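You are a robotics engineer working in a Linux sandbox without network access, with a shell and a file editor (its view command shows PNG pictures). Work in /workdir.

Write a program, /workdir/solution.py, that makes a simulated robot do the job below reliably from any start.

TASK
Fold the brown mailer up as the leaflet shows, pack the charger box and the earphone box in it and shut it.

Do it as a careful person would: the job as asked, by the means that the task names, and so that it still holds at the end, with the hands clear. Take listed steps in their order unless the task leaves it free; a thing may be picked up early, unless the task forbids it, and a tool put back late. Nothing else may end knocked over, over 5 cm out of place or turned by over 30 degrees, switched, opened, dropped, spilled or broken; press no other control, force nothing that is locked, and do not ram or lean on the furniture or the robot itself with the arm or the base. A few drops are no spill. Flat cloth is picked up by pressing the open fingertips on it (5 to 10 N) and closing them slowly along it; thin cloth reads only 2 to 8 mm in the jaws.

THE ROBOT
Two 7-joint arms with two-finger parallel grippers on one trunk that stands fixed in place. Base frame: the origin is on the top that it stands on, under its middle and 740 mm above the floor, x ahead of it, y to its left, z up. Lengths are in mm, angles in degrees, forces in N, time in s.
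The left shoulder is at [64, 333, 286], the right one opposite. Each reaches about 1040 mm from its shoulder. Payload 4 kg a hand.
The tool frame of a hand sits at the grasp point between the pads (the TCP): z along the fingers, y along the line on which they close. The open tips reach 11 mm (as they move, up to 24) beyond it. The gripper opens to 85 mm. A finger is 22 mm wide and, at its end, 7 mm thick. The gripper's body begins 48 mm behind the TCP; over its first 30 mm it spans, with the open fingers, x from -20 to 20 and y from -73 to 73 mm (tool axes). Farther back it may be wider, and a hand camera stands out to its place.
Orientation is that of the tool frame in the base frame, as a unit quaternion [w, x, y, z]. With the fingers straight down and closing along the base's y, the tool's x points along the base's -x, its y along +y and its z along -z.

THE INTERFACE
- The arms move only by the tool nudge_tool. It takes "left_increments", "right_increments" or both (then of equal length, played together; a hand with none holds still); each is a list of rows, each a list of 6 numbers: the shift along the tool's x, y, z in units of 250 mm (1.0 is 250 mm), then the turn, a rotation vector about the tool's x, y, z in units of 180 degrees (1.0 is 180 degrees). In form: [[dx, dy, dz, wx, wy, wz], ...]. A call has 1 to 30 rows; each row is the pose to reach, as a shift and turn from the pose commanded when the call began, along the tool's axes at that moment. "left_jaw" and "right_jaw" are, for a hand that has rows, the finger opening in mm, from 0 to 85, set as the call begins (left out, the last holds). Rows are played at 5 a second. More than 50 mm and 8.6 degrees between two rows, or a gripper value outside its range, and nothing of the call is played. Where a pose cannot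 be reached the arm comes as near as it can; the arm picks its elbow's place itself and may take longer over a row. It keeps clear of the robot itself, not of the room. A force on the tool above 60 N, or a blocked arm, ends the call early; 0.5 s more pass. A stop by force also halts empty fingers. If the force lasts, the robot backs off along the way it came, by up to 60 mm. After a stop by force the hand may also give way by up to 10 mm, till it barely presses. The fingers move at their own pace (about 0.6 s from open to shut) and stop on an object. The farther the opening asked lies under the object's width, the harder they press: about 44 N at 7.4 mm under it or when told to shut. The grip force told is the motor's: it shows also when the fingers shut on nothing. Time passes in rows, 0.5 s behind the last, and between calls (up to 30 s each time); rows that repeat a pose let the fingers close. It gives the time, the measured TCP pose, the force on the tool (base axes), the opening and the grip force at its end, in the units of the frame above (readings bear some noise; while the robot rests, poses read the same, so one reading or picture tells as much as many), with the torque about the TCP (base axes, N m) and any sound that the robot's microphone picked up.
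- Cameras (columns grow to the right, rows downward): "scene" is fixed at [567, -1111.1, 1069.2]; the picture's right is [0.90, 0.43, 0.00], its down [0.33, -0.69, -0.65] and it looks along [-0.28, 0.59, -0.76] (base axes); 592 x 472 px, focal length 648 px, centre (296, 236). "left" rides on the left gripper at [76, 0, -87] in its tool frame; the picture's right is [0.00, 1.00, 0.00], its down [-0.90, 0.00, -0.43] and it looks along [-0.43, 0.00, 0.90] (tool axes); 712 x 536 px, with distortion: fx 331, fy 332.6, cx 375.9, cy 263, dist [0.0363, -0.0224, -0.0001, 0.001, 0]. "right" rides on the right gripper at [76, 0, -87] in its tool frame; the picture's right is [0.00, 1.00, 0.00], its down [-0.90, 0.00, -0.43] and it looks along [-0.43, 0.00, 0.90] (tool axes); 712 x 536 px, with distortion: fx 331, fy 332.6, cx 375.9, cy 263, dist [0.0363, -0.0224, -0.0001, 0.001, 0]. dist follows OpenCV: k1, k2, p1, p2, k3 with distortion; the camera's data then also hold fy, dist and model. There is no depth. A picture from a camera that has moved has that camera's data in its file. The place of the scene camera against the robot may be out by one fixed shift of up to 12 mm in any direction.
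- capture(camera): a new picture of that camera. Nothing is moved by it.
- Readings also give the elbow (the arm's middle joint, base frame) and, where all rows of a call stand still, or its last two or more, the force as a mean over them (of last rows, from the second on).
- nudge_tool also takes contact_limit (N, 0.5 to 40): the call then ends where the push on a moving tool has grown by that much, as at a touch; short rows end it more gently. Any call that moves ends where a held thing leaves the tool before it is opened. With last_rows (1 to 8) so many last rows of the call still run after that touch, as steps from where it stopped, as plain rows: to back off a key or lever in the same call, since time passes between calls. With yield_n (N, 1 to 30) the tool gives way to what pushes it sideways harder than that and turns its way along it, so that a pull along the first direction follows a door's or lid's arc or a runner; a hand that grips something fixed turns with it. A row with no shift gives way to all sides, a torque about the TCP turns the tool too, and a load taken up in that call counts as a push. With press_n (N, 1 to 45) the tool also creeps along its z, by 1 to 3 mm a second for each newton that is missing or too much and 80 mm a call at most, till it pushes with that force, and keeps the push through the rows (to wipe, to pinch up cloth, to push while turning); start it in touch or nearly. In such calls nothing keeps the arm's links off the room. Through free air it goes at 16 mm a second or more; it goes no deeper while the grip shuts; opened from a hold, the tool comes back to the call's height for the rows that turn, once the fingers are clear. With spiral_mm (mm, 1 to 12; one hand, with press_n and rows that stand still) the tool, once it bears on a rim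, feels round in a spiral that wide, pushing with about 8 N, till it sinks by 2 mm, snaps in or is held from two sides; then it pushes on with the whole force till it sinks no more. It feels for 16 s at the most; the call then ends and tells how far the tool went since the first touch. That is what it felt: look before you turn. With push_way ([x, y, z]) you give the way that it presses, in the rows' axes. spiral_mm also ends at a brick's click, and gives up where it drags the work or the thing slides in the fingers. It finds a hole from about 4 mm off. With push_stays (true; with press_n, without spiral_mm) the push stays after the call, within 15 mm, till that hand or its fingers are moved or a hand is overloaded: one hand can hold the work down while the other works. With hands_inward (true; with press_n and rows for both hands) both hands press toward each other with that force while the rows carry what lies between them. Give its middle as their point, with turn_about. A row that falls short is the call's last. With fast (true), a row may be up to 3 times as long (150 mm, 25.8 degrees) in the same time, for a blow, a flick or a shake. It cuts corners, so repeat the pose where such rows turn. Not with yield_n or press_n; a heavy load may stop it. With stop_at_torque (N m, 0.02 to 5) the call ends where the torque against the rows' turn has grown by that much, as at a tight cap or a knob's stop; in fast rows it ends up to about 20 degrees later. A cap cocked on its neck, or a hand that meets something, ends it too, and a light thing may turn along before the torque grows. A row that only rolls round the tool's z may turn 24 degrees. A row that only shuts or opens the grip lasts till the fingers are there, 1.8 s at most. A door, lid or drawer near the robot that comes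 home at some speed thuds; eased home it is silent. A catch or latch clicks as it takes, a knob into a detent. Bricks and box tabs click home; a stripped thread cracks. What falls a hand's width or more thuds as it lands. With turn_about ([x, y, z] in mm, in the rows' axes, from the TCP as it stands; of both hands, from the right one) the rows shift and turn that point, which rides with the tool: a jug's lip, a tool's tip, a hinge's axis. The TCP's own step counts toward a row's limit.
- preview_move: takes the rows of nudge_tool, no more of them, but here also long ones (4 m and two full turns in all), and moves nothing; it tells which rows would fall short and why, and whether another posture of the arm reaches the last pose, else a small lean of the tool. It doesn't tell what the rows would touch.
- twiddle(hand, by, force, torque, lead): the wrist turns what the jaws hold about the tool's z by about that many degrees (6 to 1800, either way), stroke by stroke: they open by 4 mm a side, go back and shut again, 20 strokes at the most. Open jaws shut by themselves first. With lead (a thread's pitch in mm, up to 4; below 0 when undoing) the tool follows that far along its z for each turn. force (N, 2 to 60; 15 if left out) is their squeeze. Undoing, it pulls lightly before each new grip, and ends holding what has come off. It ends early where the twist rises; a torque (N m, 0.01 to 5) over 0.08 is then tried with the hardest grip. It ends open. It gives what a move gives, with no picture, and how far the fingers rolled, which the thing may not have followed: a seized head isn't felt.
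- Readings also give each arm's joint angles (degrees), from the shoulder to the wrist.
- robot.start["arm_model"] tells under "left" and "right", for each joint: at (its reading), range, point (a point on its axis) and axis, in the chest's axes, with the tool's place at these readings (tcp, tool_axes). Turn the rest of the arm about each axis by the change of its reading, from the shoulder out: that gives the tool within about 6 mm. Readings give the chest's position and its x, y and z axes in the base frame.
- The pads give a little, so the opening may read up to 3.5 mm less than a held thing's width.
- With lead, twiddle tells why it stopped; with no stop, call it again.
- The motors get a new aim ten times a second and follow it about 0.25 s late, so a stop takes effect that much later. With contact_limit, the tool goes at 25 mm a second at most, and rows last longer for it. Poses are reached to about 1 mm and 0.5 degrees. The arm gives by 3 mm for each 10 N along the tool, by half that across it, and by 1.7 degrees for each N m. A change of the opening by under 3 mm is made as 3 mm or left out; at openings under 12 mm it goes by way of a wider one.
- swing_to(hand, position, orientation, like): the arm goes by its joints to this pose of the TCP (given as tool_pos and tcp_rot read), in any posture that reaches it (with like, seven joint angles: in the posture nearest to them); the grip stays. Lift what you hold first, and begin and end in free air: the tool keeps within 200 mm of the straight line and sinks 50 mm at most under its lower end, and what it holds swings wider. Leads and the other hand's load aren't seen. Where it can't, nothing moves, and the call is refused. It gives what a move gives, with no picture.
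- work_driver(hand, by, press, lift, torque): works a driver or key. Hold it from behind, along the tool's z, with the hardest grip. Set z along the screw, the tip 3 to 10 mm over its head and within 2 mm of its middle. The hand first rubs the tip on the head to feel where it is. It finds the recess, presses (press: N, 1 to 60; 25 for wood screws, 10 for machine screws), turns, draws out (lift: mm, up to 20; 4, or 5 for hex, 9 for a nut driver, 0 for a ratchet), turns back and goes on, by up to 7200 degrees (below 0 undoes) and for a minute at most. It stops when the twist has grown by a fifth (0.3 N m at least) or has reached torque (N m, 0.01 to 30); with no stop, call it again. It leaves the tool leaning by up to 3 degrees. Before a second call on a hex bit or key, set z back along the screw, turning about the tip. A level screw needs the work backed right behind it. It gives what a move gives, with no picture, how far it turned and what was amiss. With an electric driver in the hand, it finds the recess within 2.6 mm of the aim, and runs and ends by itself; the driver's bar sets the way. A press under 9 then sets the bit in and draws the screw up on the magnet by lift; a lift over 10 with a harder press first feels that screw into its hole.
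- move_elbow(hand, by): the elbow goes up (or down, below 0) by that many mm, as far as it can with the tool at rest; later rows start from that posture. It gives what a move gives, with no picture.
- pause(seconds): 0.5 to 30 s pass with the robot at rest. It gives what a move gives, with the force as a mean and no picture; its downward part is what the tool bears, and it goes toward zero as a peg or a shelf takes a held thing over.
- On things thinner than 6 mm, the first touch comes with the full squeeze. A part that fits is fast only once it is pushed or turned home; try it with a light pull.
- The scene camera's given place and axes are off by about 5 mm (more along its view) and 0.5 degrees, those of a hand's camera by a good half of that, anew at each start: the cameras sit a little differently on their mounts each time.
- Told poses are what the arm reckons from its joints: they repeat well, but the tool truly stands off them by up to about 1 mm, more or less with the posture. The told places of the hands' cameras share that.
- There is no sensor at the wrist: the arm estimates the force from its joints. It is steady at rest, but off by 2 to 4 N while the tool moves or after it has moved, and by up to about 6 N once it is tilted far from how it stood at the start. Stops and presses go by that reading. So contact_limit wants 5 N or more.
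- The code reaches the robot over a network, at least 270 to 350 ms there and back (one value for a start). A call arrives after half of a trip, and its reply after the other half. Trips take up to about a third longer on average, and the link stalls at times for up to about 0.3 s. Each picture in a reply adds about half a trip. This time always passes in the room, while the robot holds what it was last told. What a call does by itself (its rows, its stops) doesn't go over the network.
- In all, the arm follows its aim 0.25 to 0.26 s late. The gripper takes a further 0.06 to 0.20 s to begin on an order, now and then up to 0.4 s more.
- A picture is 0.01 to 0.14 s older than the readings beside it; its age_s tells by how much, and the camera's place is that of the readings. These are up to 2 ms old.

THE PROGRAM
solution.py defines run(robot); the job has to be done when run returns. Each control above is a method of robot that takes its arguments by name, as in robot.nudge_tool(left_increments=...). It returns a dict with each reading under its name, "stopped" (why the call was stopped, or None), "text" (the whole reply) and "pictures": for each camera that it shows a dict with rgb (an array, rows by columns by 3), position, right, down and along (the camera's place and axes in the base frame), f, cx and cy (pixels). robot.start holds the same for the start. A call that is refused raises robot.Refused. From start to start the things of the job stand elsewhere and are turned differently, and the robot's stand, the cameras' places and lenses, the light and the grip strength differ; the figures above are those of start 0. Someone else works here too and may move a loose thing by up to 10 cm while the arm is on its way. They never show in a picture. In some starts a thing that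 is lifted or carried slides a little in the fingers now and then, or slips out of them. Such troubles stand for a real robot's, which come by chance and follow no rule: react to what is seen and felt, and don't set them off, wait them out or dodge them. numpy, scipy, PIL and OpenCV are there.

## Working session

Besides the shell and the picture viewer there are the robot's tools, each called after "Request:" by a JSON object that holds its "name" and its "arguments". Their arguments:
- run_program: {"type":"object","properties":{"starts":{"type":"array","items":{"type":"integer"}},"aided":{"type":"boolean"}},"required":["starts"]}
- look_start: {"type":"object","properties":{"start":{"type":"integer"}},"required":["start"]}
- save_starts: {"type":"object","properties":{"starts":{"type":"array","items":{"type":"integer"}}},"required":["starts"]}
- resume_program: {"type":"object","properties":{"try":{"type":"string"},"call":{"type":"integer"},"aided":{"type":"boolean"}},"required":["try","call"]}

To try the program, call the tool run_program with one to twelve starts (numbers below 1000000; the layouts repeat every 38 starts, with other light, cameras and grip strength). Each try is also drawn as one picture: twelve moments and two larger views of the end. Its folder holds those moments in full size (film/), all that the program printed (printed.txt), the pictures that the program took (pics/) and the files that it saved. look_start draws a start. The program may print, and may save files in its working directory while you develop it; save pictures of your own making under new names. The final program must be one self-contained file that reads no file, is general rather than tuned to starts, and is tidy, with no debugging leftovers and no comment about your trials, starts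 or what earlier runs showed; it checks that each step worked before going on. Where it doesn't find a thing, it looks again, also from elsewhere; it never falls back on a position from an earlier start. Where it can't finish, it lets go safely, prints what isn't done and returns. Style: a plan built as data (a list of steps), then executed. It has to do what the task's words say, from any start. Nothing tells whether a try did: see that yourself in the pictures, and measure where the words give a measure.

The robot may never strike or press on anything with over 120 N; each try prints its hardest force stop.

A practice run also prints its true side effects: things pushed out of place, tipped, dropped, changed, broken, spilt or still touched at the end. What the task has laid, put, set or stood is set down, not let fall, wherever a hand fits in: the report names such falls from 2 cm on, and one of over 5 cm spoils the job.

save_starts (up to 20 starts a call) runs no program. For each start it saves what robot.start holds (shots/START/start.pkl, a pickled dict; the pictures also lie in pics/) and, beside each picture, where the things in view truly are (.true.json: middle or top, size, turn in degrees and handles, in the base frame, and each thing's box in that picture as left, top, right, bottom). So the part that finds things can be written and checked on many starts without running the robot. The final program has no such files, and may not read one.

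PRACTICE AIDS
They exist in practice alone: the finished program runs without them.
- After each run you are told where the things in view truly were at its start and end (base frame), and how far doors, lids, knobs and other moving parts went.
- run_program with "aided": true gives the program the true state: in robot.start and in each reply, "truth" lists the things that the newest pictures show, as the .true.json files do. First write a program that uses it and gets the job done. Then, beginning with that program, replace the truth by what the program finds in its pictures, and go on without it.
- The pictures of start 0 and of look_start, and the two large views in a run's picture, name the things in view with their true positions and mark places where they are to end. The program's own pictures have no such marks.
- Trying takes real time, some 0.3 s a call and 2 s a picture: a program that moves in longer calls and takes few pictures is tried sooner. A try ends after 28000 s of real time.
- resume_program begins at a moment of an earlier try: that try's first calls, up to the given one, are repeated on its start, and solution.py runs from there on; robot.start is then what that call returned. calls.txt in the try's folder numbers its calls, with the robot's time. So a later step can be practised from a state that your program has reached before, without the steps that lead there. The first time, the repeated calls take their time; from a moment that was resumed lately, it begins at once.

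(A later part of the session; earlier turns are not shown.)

View /tmp/m0.png

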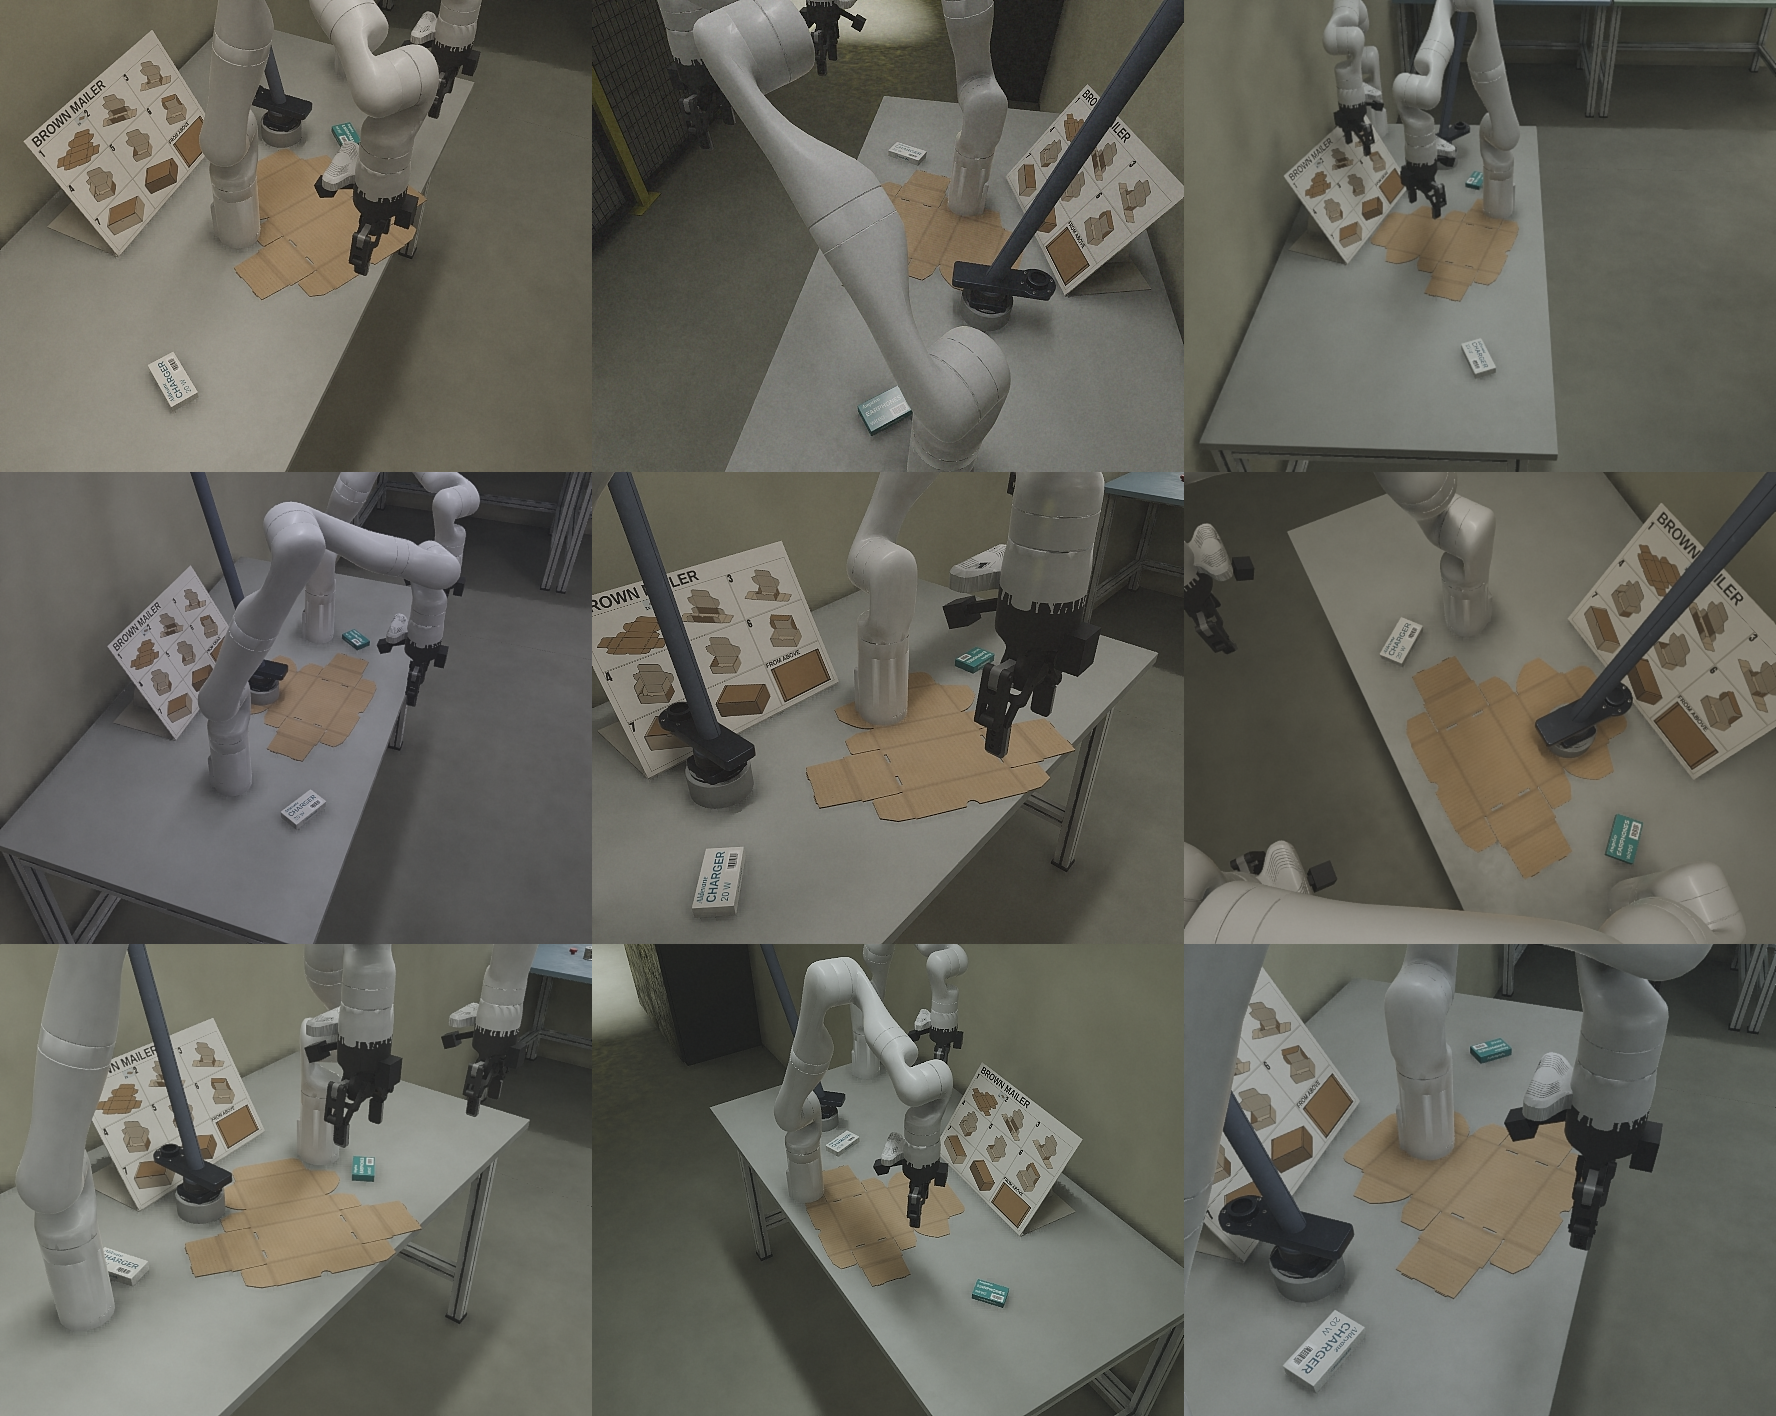

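View /tmp/leaf.png

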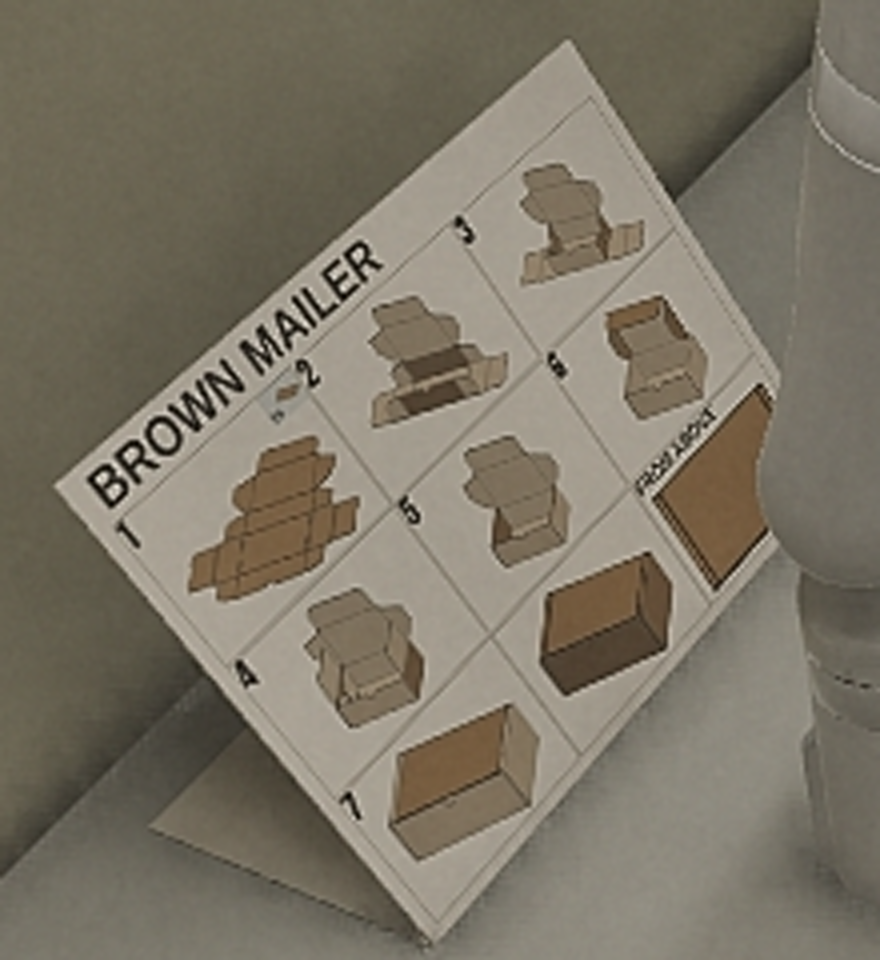

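View /tmp/m9.png

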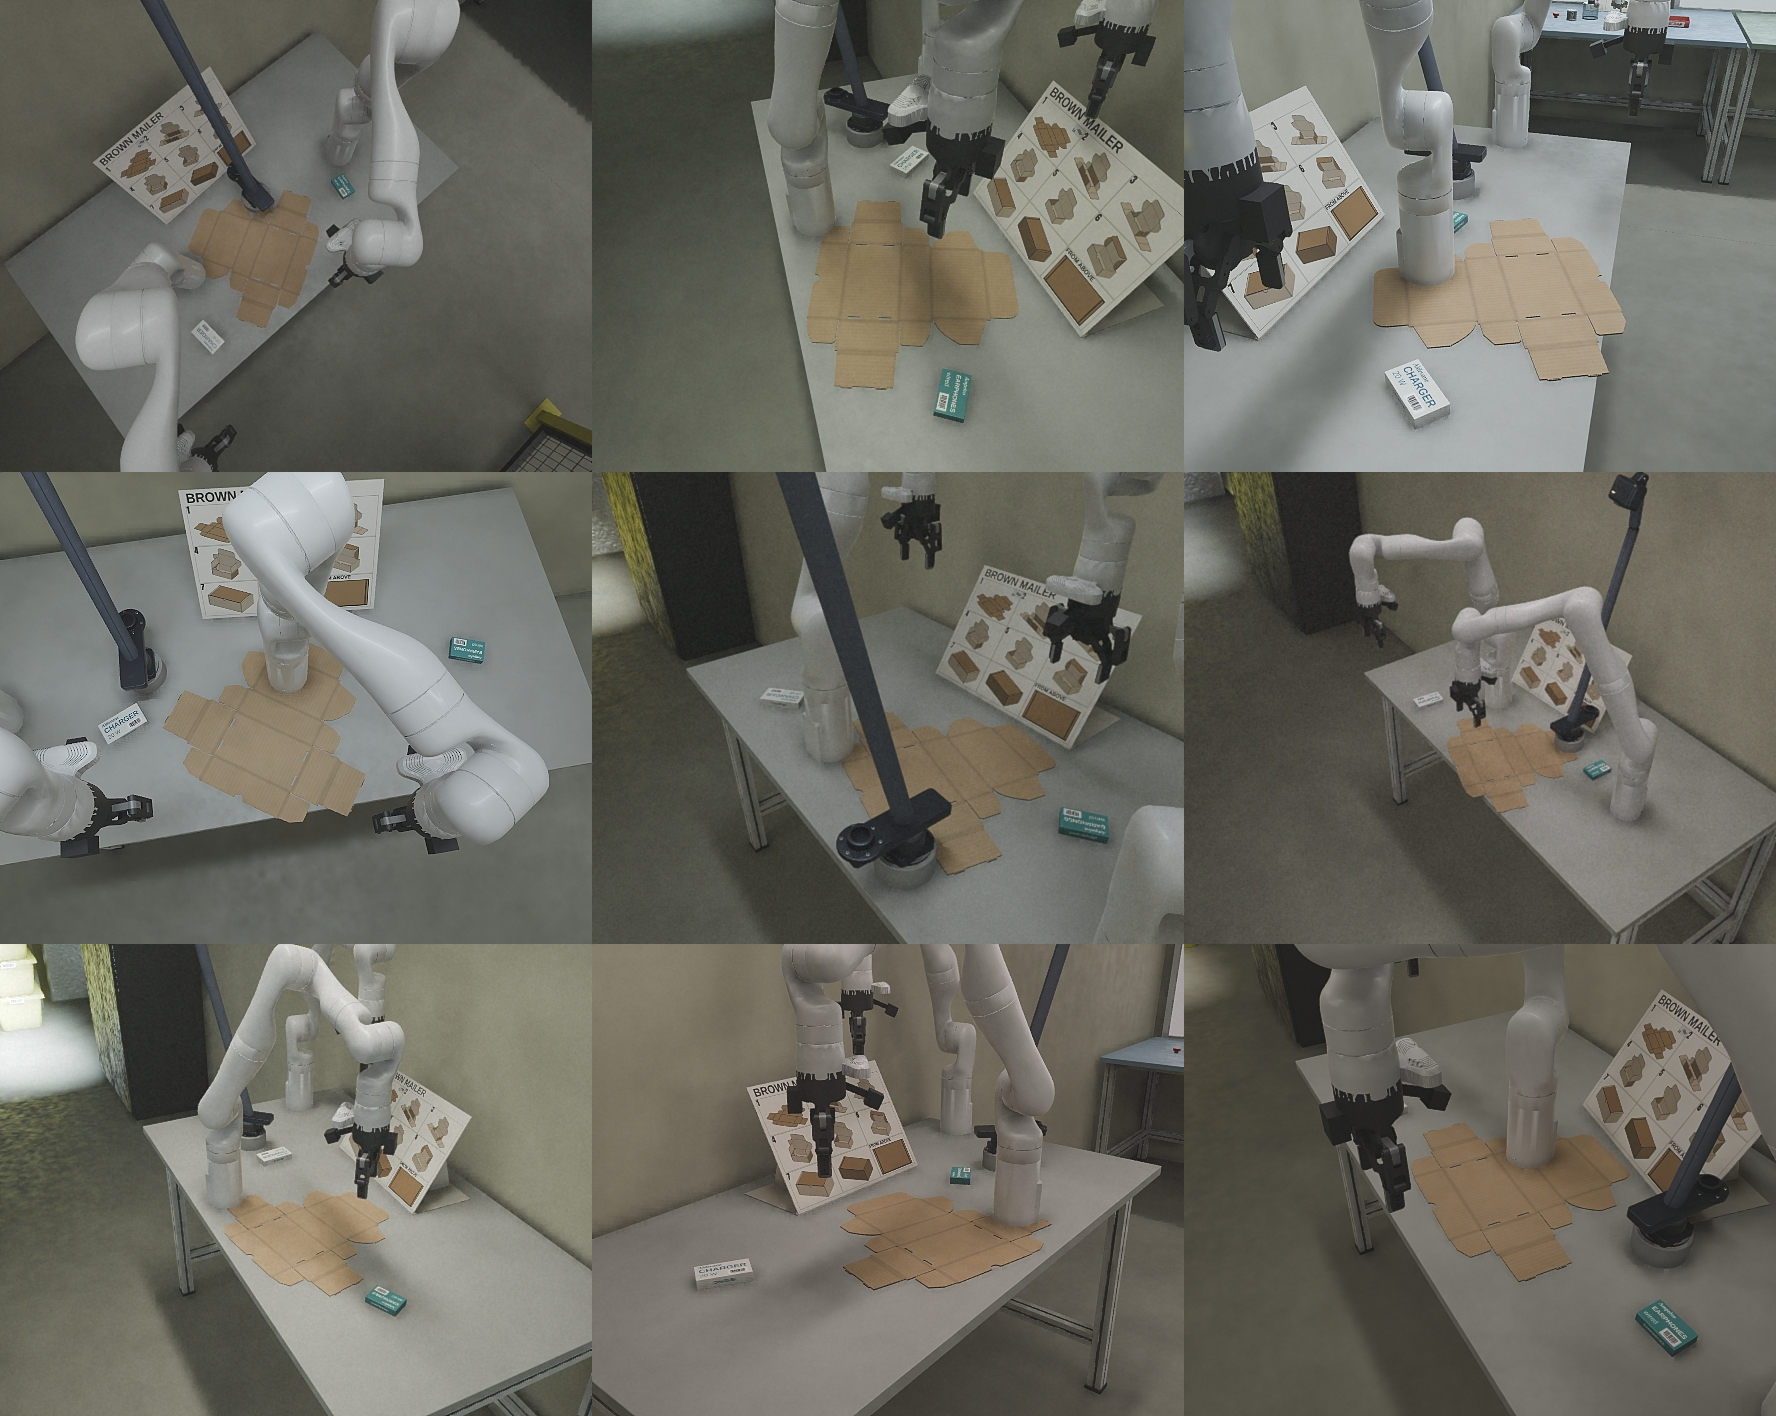

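View /tmp/m18.png

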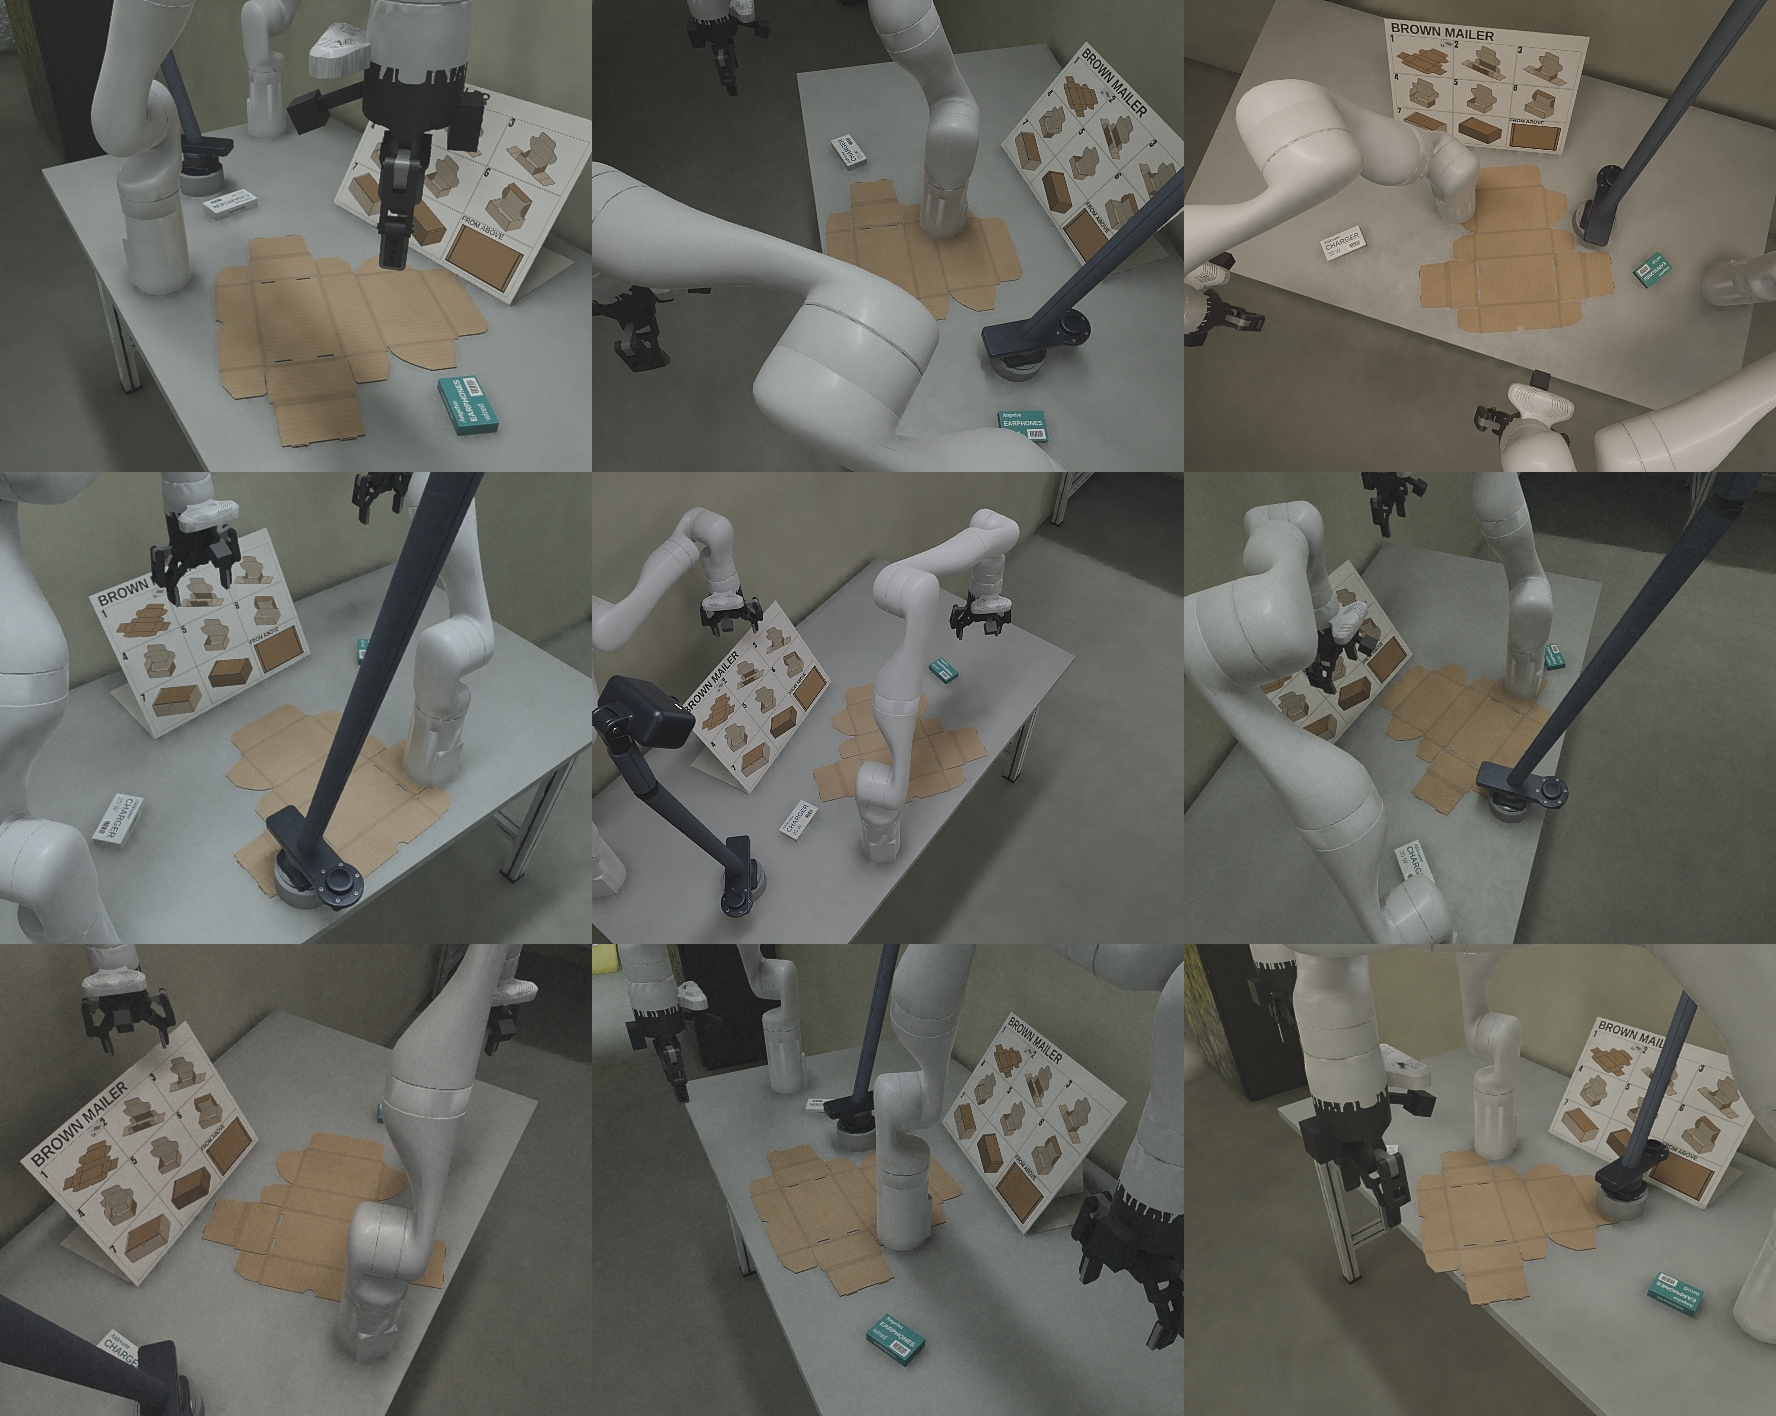

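View /tmp/m27.png

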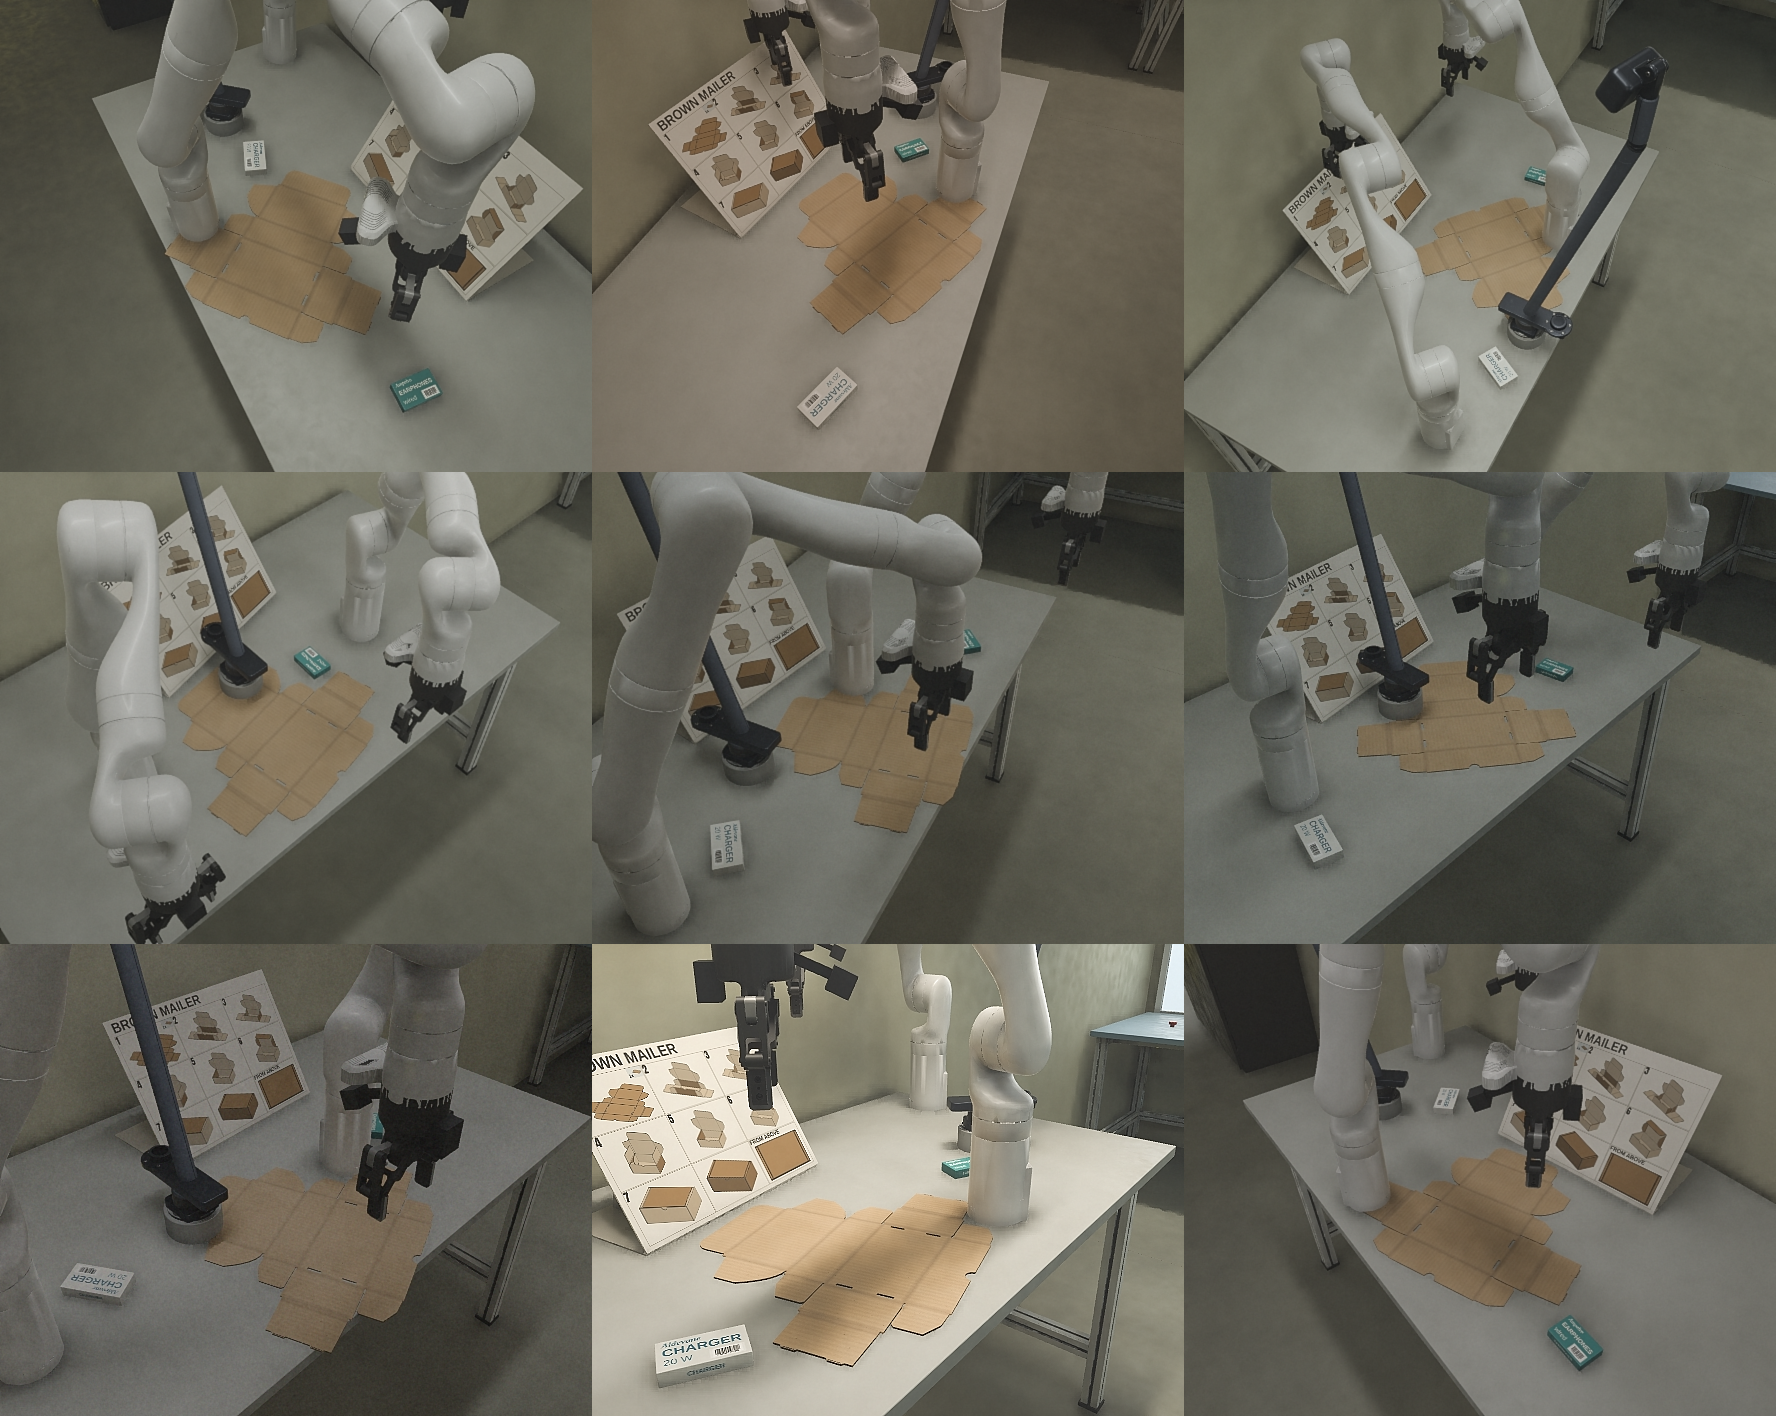

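```bash
cd /workdir; python3 -c "
import pickle,json,numpy as np,glob,collections
P=collections.defaultdict(list)
L=[]
for s in range(38):
    T={}
    for f in glob.glob(f'shots/{s}/pics/*.true.json'):
        for x in json.load(open(f))['things']: T[x['name']]=x
    m=T['brown mailer'];c=np.array(m['centre']);a=np.radians(m['yaw'])
    R=np.array([[np.cos(a),-np.sin(a),0],[np.sin(a),np.cos(a),0],[0,0,1]])
    c[2]=0
    for n,x in T.items():
        if 'pivot' in x:
            P[n].append(np.r_[(x['centre']-c)@R,(x['pivot']-c)@R,x['axis']@R,(x.get('handles',[[np.nan]*3])[0]-c)@R,x['now'],x['shut_open']])
    if 'mailer leaflet' in T: print(s,T['mailer leaflet'])
    if 'brown mailer inside' in T: L.append((T['brown mailer inside']['top']-c)@R)
np.set_printoptions(precision=1,suppress=True,linewidth=200)
for n,v in P.items(): print(n,len(v),np.nanmean(v,0))
print(np.mean(L,0))
" 2>/dev/null
```

```text
2 {'name': 'mailer leaflet', 'centre': [406.0, 46.0, 133.0], 'size': [420.0, 193.0, 265.0], 'yaw': -153.0, 'tilt': 0, 'foot_top_z': [0.0, 265.0], 'box': [-11, 56, 190, 456]}
7 {'name': 'mailer leaflet', 'centre': [585.0, -152.0, 133.0], 'size': [420.0, 193.0, 265.0], 'yaw': -48.0, 'tilt': 0, 'foot_top_z': [0.0, 265.0], 'box': [99, 182, 514, 564]}
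10 {'name': 'mailer leaflet', 'centre': [565.0, -147.0, 133.0], 'size': [420.0, 193.0, 265.0], 'yaw': -41.0, 'tilt': 0, 'foot_top_z': [0.0, 265.0], 'box': [131, -36, 701, 562]}
13 {'name': 'mailer leaflet', 'centre': [547.0, 234.0, 133.0], 'size': [420.0, 193.0, 265.0], 'yaw': -89.0, 'tilt': 0, 'foot_top_z': [0.0, 265.0], 'box': [-15, 209, 343, 556]}
15 {'name': 'mailer leaflet', 'centre': [493.0, -23.0, 133.0], 'size': [420.0, 193.0, 265.0], 'yaw': -47.0, 'tilt': 0, 'foot_top_z': [0.0, 265.0], 'box': [236, 83, 760, 507]}
16 {'name': 'mailer leaflet', 'centre': [439.0, 54.0, 133.0], 'size': [420.0, 193.0, 265.0], 'yaw': -137.0, 'tilt': 0, 'foot_top_z': [0.0, 265.0], 'box': [-15, 190, 71, 351]}
18 {'name': 'mailer leaflet', 'centre': [519.0, -75.0, 133.0], 'size': [420.0, 193.0, 265.0], 'yaw': -39.0, 'tilt': 0, 'foot_top_z': [0.0, 265.0], 'box': [233, 12, 746, 501]}
21 {'name': 'mailer leaflet', 'centre': [544.0, -139.0, 133.0], 'size': [420.0, 193.0, 265.0], 'yaw': -84.0, 'tilt': 0, 'foot_top_z': [0.0, 265.0], 'box': [80, 217, 547, 531]}
22 {'name': 'mailer leaflet', 'centre': [470.0, -50.0, 133.0], 'size': [420.0, 193.0, 265.0], 'yaw': -34.0, 'tilt': 0, 'foot_top_z': [0.0, 265.0], 'box': [187, -37, 633, 497]}
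23 {'name': 'mailer leaflet', 'centre': [517.0, -159.0, 133.0], 'size': [420.0, 193.0, 265.0], 'yaw': -102.0, 'tilt': 0, 'foot_top_z': [0.0, 265.0], 'box': [-15, 192, 497, 564]}
24 {'name': 'mailer leaflet', 'centre': [455.0, -26.0, 133.0], 'size': [420.0, 193.0, 265.0], 'yaw': -42.0, 'tilt': 0, 'foot_top_z': [0.0, 265.0], 'box': [201, -37, 765, 467]}
27 {'name': 'mailer leaflet', 'centre': [571.0, -150.0, 133.0], 'size': [420.0, 193.0, 265.0], 'yaw': -44.0, 'tilt': 0, 'foot_top_z': [0.0, 265.0], 'box': [182, 81, 574, 509]}
28 {'name': 'mailer leaflet', 'centre': [462.0, 71.0, 133.0], 'size': [420.0, 193.0, 265.0], 'yaw': -144.0, 'tilt': 0, 'foot_top_z': [0.0, 265.0], 'box': [-13, 111, 214, 517]}
29 {'name': 'mailer leaflet', 'centre': [566.0, -86.0, 133.0], 'size': [420.0, 193.0, 265.0], 'yaw': -91.0, 'tilt': 0, 'foot_top_z': [0.0, 265.0], 'box': [-13, 109, 689, 421]}
34 {'name': 'mailer leaflet', 'centre': [552.0, 185.0, 133.0], 'size': [420.0, 193.0, 265.0], 'yaw': -126.0, 'tilt': 0, 'foot_top_z': [0.0, 265.0], 'box': [-15, 196, 215, 563]}
35 {'name': 'mailer leaflet', 'centre': [540.0, -115.0, 133.0], 'size': [420.0, 193.0, 265.0], 'yaw': -35.0, 'tilt': 0, 'foot_top_z': [0.0, 265.0], 'box': [193, 120, 538, 548]}
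brown mailer right inner wall 24 [199.2  -0.2   2.  168.2  -0.2   2.   -0.   -1.    0.  222.4  -0.2   2.    0.   90.    0. ]
brown mailer right wall top 26 [165.   -0.1   2.  161.3  -0.1   2.   -0.   -1.    0.    nan   nan   nan   0.   90.    0. ]
brown mailer right outer wall 27 [130.   -0.2   2.   98.3  -0.1   2.   -0.   -1.    0.    nan   nan   nan   0.   90.    0. ]
brown mailer right front ear 29 [119.8 -86.8   2.   94.8 -88.8   2.   -0.   -1.    0.  139.4 -82.9   2.    0.   90.    0. ]
brown mailer right back ear 26 [120.   86.6   2.   94.9  88.7   2.   -0.   -1.    0.  139.4  82.6   2.    0.   90.    0. ]
brown mailer left front ear 27 [-120.1  -86.6    2.   -95.   -88.8    2.     0.     1.     0.  -139.5  -82.8    2.     0.    90.     0. ]
brown mailer right lid wing 22 [110.3 174.8   2.   86.9 172.7   2.    0.   -1.    0.  133.  186.2   2.    0.   90.    0. ]
brown mailer front wall 29 [ -0.1 -87.8   2.   -0.  -56.6   2.   -1.    0.    0.    nan   nan   nan   0.   90.    0. ]
brown mailer back wall 27 [ 0.  88.2  2.   0.  56.5  2.   1.   0.   0.   nan  nan  nan  0.  90.   0. ]
brown mailer left outer wall 23 [-130.    -0.1    2.   -98.3    0.1    2.     0.     1.     0.     nan    nan    nan    0.    90.     0. ]
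brown mailer left wall top 25 [-164.9    0.     2.  -161.4    0.     2.     0.     1.     0.     nan    nan    nan    0.    90.     0. ]
brown mailer left inner wall 25 [-199.2   -0.1    2.  -168.1   -0.     2.     0.     1.     0.  -222.4    0.1    2.     0.    90.     0. ]
brown mailer left back ear 20 [-120.1   86.5    2.   -95.    88.4    2.    -0.     1.     0.  -139.5   82.5    2.     0.    90.     0. ]
brown mailer tuck flap 15 [ -0.1 257.1   2.   -0.1 228.9   2.    1.   -0.    0.    0.  276.9   2.    0.   90.    0. ]
brown mailer left lid wing 16 [-110.2  174.4    2.   -86.9  172.6    2.    -0.     1.     0.  -133.   185.9    2.     0.    90.     0. ]
brown mailer lid 17 [  0.  174.4   2.   -0.  119.4   2.    1.    0.    0.    nan   nan   nan   0.   90.    0. ]
[0.1 3.9 3. ]
```

```bash
mkdir -p /workdir/dev; cd /workdir; cat > dev/lib0.py <<'EOF'
import numpy as np, cv2, json, pickle, time
from scipy.spatial.transform import Rotation as Rot
np.set_printoptions(precision=1, suppress=True, linewidth=200)
def q2R(q): return Rot.from_quat([q[1],q[2],q[3],q[0]]).as_matrix()
def R2q(R):
    q=Rot.from_matrix(R).as_quat(); return [float(q[3]),float(q[0]),float(q[1]),float(q[2])]
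def Rz(a): return Rot.from_euler('z',a,degrees=True).as_matrix()
def Rx(a): return Rot.from_euler('x',a,degrees=True).as_matrix()
def Ry(a): return Rot.from_euler('y',a,degrees=True).as_matrix()
DOWN=np.diag([-1.,1,-1])
class Bot:
    def __init__(s,robot):
        s.r=robot; s.last=robot.start; s.cmd={}
        for h in('left','right'): s.sync(h)
    def meas(s,h): return np.array(s.last[h+'_tool_pos'],float), q2R(s.last[h+'_tcp_rot'])
    def sync(s,h): s.cmd[h]=s.meas(h)
    def go(s,goals,jaw={},step=45,astep=8,**kw):
        paths={}
        for h,w in goals.items():
            if not isinstance(w,list): w=[w]
            p,R=s.cmd[h]; out=[]
            for p1,R1 in w:
                p1=np.array(p1,float); rv=Rot.from_matrix(R.T@R1).as_rotvec()
                n=max(1,int(np.ceil(max(np.linalg.norm(p1-p)/step,np.degrees(np.linalg.norm(rv))/astep))))
                for k in range(1,n+1): out.append((p+(p1-p)*k/n,R@Rot.from_rotvec(rv*k/n).as_matrix()))
                p,R=p1,R1
            paths[h]=out
        N=max(len(v) for v in paths.values())
        for v in paths.values(): v+= [v[-1]]*(N-len(v))
        for i in range(0,N,20):
            a=dict(kw)
            for h,v in paths.items():
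                p0,R0=s.cmd[h]
                a[h+'_increments']=[[float(x) for x in np.r_[R0.T@(p-p0)/250,Rot.from_matrix(R0.T@R).as_rotvec()/np.pi]] for p,R in v[i:i+20]]
                if h in jaw: a[h+'_jaw']=jaw[h]
            s.last=s.r.nudge_tool(**a)
            for h,v in paths.items(): s.cmd[h]=v[i:i+20][-1]
            if s.last['stopped']:
                print('STOP',s.last['stopped'])
                for h in paths: s.sync(h)
                return False
        return True
EOF
cat > dev/e1.py <<'EOF'
def run(robot):
    b=Bot(robot)
    T={x['name']:x for x in robot.start['truth']}
    m=T['brown mailer']; c=np.array(m['centre'],float); c[2]=0; M=Rz(m['yaw'])
    t=time.time()
    def look(h,cam,tgt_R):
        pass
    h='right'
    R=DOWN@Ry(25.5)
    for (u,v,z) in [(0,80,400),(120,0,200),(0,190,200),(-120,-20,200)]:
        p=c+M@[u,v,z]-R@[76,0,-87]
        b.go({h:(p,R)})
        print(b.last['text']); print(b.last.keys(), b.last['pictures'].keys())
        r=robot.capture(camera=h); print(r['text'], r.keys())
    print(json.dumps(r['truth']))
    print(time.time()-t)
    print(robot.preview_move(right_increments=[[0,0,0.1,0,0,0],[4,0,0,0,0,0]])['text'])
    print([a for a in dir(robot)])
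EOF
cat dev/lib0.py dev/e1.py > solution.py
```

```text
(no output)
```

Request:
{"name": "run_program", "arguments": {"starts": [18], "aided": true}}

```text
start 18: the program ran to its end; ended at 11 s after 9 calls; force stops 0; side effects: none; picture: runs/003_start18/film.png
truly, at the start (base frame, mm): brown mailer middle [299.0, -380.0, 2.0], turned -68.0 degrees; charger box middle [95.0, -81.0, 10.0], turned -129.0 degrees; brown mailer inside top [302.0, -379.0, 3.0], turned -68.0 degrees; earphone box middle [552.0, -504.0, 9.0], turned 109.0 degrees; mailer leaflet middle [519.0, -75.0, 133.0], turned -39.0 degrees; brown mailer right inner wall middle [374.0, -565.0, 2.0], turned to -0.0 degrees (shut 90.0, open 0.0); brown mailer right wall top middle [361.0, -533.0, 2.0], turned to -0.0 degrees (shut 90.0, open 0.0); brown mailer right outer wall middle [348.0, -501.0, 2.0], turned to 0.0 degrees (shut 90.0, open 0.0); brown mailer right back ear middle [424.0, -458.0, 2.0], turned to -0.0 degrees (shut 90.0, open 0.0); brown mailer right lid wing middle [502.0, -416.0, 2.0], turned to 0.0 degrees (shut 90.0, open 0.0); brown mailer right front ear middle [264.0, -524.0, 2.0], turned to 0.0 degrees (shut 90.0, open 0.0); brown mailer left lid wing middle [418.0, -212.0, 2.0], turned to 0.0 degrees (shut 90.0, open 0.0); brown mailer left back ear middle [333.0, -237.0, 2.0], turned to 0.0 degrees (shut 90.0, open 0.0); brown mailer back wall middle [380.0, -347.0, 2.0], turned to -0.0 degrees (shut 90.0, open 0.0); brown mailer tuck flap middle [536.0, -283.0, 2.0], turned to -0.0 degrees (shut 90.0, open 0.0); brown mailer lid middle [460.0, -314.0, 2.0], turned to -0.0 degrees (shut 90.0, open 0.0)
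truly, at the end (base frame, mm): brown mailer middle [299.0, -380.0, 2.0], turned -68.0 degrees; charger box middle [95.0, -81.0, 10.0], turned -129.0 degrees; brown mailer inside top [302.0, -379.0, 3.0], turned -68.0 degrees; earphone box middle [552.0, -504.0, 9.0], turned 109.0 degrees; brown mailer left outer wall middle [249.0, -260.0, 2.0], turned to -0.0 degrees (shut 90.0, open 0.0); brown mailer left wall top middle [236.0, -228.0, 2.0], turned to -0.0 degrees (shut 90.0, open 0.0); brown mailer left back ear middle [333.0, -237.0, 2.0], turned to 0.0 degrees (shut 90.0, open 0.0); brown mailer left inner wall middle [223.0, -196.0, 2.0], turned to -0.0 degrees (shut 90.0, open 0.0); brown mailer left front ear middle [173.0, -302.0, 2.0], turned to -0.0 degrees (shut 90.0, open 0.0); brown mailer back wall middle [380.0, -347.0, 2.0], turned to -0.0 degrees (shut 90.0, open 0.0); brown mailer front wall middle [217.0, -414.0, 2.0], turned to 0.0 degrees (shut 90.0, open 0.0); brown mailer left lid wing middle [418.0, -212.0, 2.0], turned to 0.0 degrees (shut 90.0, open 0.0); brown mailer lid middle [460.0, -314.0, 2.0], turned to -0.0 degrees (shut 90.0, open 0.0); brown mailer right outer wall middle [348.0, -501.0, 2.0], turned to 0.0 degrees (shut 90.0, open 0.0); brown mailer right back ear middle [424.0, -458.0, 2.0], turned to -0.0 degrees (shut 90.0, open 0.0); brown mailer right front ear middle [264.0, -524.0, 2.0], turned to 0.0 degrees (shut 90.0, open 0.0)
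truly, parts that move: brown mailer right inner wall turns from 90 (shut) to 0 (open) degrees: -0 at the start, -0 to -0 on the way, -0 at the end; brown mailer right wall top turns from 90 (shut) to 0 (open) degrees: -0 at the start, -0 to -0 on the way, -0 at the end; brown mailer right outer wall turns from 90 (shut) to 0 (open) degrees: 0 at the start, 0 to 0 on the way, 0 at the end; brown mailer right back ear turns from 90 (shut) to 0 (open) degrees: -0 at the start, -0 to -0 on the way, -0 at the end; brown mailer right lid wing turns from 90 (shut) to 0 (open) degrees: 0 at the start, 0 to 0 on the way, 0 at the end; brown mailer right front ear turns from 90 (shut) to 0 (open) degrees: 0 at the start, 0 to 0 on the way, 0 at the end; brown mailer left lid wing turns from 90 (shut) to 0 (open) degrees: 0 at the start, 0 to 0 on the way, 0 at the end; brown mailer left back ear turns from 90 (shut) to 0 (open) degrees: 0 at the start, 0 to 0 on the way, 0 at the end
: [[214.0, -175.0, 2.0]], "moves": "turns", "axis": [0.93, 0.38, 0.0], "pivot": [235.0, -225.0, 2.0], "now": -0.0, "shut_open": [90.0, 0.0]}, {"name": "brown mailer left front ear", "centre": [173.0, -302.0, 2.0], "handles": [[169.0, -283.0, 2.0]], "moves": "turns", "axis": [0.93, 0.38, 0.0], "pivot": [180.0, -326.0, 2.0], "now": -0.0, "shut_open": [90.0, 0.0]}, {"name": "brown mailer back wall", "centre": [380.0, -347.0, 2.0], "moves": "turns", "axis": [0.38, -0.93, 0.0], "pivot": [351.0, -359.0, 2.0], "now": -0.0, "shut_open": [90.0, 0.0]}, {"name": "brown mailer front wall", "centre": [217.0, -414.0, 2.0], "moves": "turns", "axis": [-0.38, 0.93, 0.0], "pivot": [246.0, -402.0, 2.0], "now": 0.0, "shut_open": [90.0, 0.0]}, {"name": "brown mailer left lid wing", "centre": [418.0, -212.0, 2.0], "handles":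 [[420.0, -187.0, 2.0]], "moves": "turns", "axis": [0.93, 0.38, 0.0], "pivot": [425.0, -234.0, 2.0], "now": 0.0, "shut_open": [90.0, 0.0]}, {"name": "brown mailer lid", "centre": [460.0, -314.0, 2.0], "moves": "turns", "axis": [0.38, -0.93, 0.0], "pivot": [409.0, -335.0, 2.0], "now": -0.0, "shut_open": [90.0, 0.0]}, {"name": "brown mailer right outer wall", "centre": [348.0, -501.0, 2.0], "moves": "turns", "axis": [-0.93, -0.38, 0.0], "pivot": [336.0, -471.0, 2.0], "now": 0.0, "shut_open": [90.0, 0.0]}, {"name": "brown mailer right back ear", "centre": [424.0, -458.0, 2.0], "handles": [[428.0, -478.0, 2.0]], "moves": "turns", "axis": [-0.93, -0.38, 0.0], "pivot": [417.0, -434.0, 2.0], "now": -0.0, "shut_open": [90.0, 0.0]}, {"name": "brown mailer right front ear", "centre": [264.0, -524.0, 2.0], "handles": [[275.0, -541.0, 2.0]], "moves": "turns", "axis": [-0.93, -0.38, 0.0], "pivot": [253.0, -502.0, 2.0], "now": 0.0, "shut_open": [90.0, 0.0]}]
14.52654242515564
right hand would fall short: row 2 (row 2: joint 4, 7 at its end (1 is at the shoulder); short by 867.0 mm and 0.0 degrees; no clear posture reaches the last pose from here; it does with the tool turned by [0.0, 15.0, 0.0] degrees about the base axes)
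['Refused', '__class__', '__delattr__', '__dict__', '__dir__', '__doc__', '__eq__', '__firstlineno__', '__format__', '__ge__', '__getattr__', '__getattribute__', '__getstate__', '__gt__', '__hash__', '__init__', '__init_subclass__', '__le__', '__lt__', '__module__', '__ne__', '__new__', '__reduce__', '__reduce_ex__', '__repr__', '__setattr__', '__sizeof__', '__static_attributes__', '__str__', '__subclasshook__', '__weakref__', '_answer', '_n', 'start']
```

```bash
cd /workdir; ls -R runs/003_start18; cat runs/003_start18/calls.txt; head -c 2500 runs/003_start18/printed.txt
```

```text
runs/003_start18:
calls.txt
film
film.png
pics
printed.txt
solution.py

runs/003_start18/film:
00_0s.png
01_0s.png
02_5s.png
03_5s.png
04_5s.png
05_5s.png
06_11s.png
07_11s.png
08_11s.png
09_11s.png
10_11s.png
11_11s.png

runs/003_start18/pics:
000_left.json
000_left.png
000_right.json
000_right.png
000_scene.json
000_scene.png
002_right.json
002_right.png
005_right.json
005_right.png
007_right.json
007_right.png
009_right.json
009_right.png
1 2.7 s nudge_tool
2 3.0 s capture
3 5.3 s nudge_tool
4 5.6 s capture
5 7.7 s nudge_tool
6 8.0 s capture
7 10.3 s nudge_tool
8 10.6 s capture
9 11.0 s preview_move
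time_s: 2.7
left_tool_pos: [454.1, -74.5, 342.4]
left_tcp_rot: [0.001, 0.0, 1.0, -0.001]
left_contact_force: [-0.2, -0.3, 0.1]
left_torque: [0.04, -0.03, 0.01]
left_finger_gap: 85.3
left_grasp_force: 0.1
left_joint angles: [33.3, 39.7, -32.0, 47.4, 20.1, 96.9, 123.5]
left_elbow: [286.0, 189.0, 612.0]
right_tool_pos: [404.2, -350.3, 289.1]
right_tcp_rot: [-0.222, -0.003, 0.975, -0.001]
right_contact_force: [-0.3, 0.1, 0.2]
right_torque: [0.0, -0.12, 0.1]
right_finger_gap: 85.3
right_grasp_force: 0.1
right_joint angles: [13.9, 26.1, 25.3, 83.6, -5.8, 97.8, -167.6]
right_elbow: [244.1, -291.1, 661.9]
right joints allow a turn about the tool's z of: [10.0, -360.0]
chest position: [-0.0, -0.1, 285.8]
chest axes: [[1.0, 0.0, 0.0], [0.0, 1.0, 0.0], [0.0, 0.0, 1.0]]
dict_keys(['stopped', 'text', 'time_s', 'left_tool_pos', 'left_tcp_rot', 'left_contact_force', 'left_torque', 'left_finger_gap', 'left_grasp_force', 'left_joint angles', 'left_elbow', 'right_tool_pos', 'right_tcp_rot', 'right_contact_force', 'right_torque', 'right_finger_gap', 'right_grasp_force', 'right_joint angles', 'right_elbow', "right joints allow a turn about the tool's z of", 'chest position', 'chest axes', 'truth', 'pictures']) dict_keys([])
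taken dict_keys(['stopped', 'text', 'taken', 'truth', 'pictures'])
time_s: 5.3
left_tool_pos: [454.0, -74.8, 342.4]
left_tcp_rot: [0.002, 0.0, 1.0, -0.001]
left_contact_force: [0.0, -0.2, 0.0]
left_torque: [0.03, 0.0, 0.01]
left_finger_gap: 85.3
left_grasp_force: 0.0
left_joint angles: [33.3, 39.8, -32.0, 47.4, 20.1, 96.9, 123.5]
left_elbow: [286.2, 189.0, 610.9]
right_tool_pos: [374.8, -491.9, 89.0]
right_tcp_rot: [-0.222, -0.002, 0.975, 0.0]
right_contact_force: [-0.2, 0.8, 0.3]
right_torque: [-0.01, 0.02, 0.1]
right_finger_gap: 85.3
right_grasp_force: 0.1
right_joint angles: [-3.6, 42.0, 25.4, 99.7, -6.1, 64.9, -149.4]
right_elbow: [343.2, -353.9, 597.0]
right joints allow a turn about the tool's z of: [60.0, -360.0]
chest position: [-0.0, -0.1, 285.8]
chest axes: [[1.0, -0.0001, 0.0], [0.0001, 1.0, 0.0], [0.0, 0.0, 1.0]]
dict_keys(['stopped', 'text', 'time_s', 'left_tool_pos', 'left_tcp_rot', 'left_contact_force', 'left_torque', 'left_finger_gap', 'left_grasp_force', 'left_joint angles', 'left_elbow', 'right_tool_pos', 'right_tcp_rot', 'right_contact_force', 'right_torque', 'right_finger_gap', 'right_grasp_force', 'right_joint angles', 'right_elbow', "right joints allow a turn about the tool's z of", 'chest position', 'chest axes', 'truth', 'pictures']
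```

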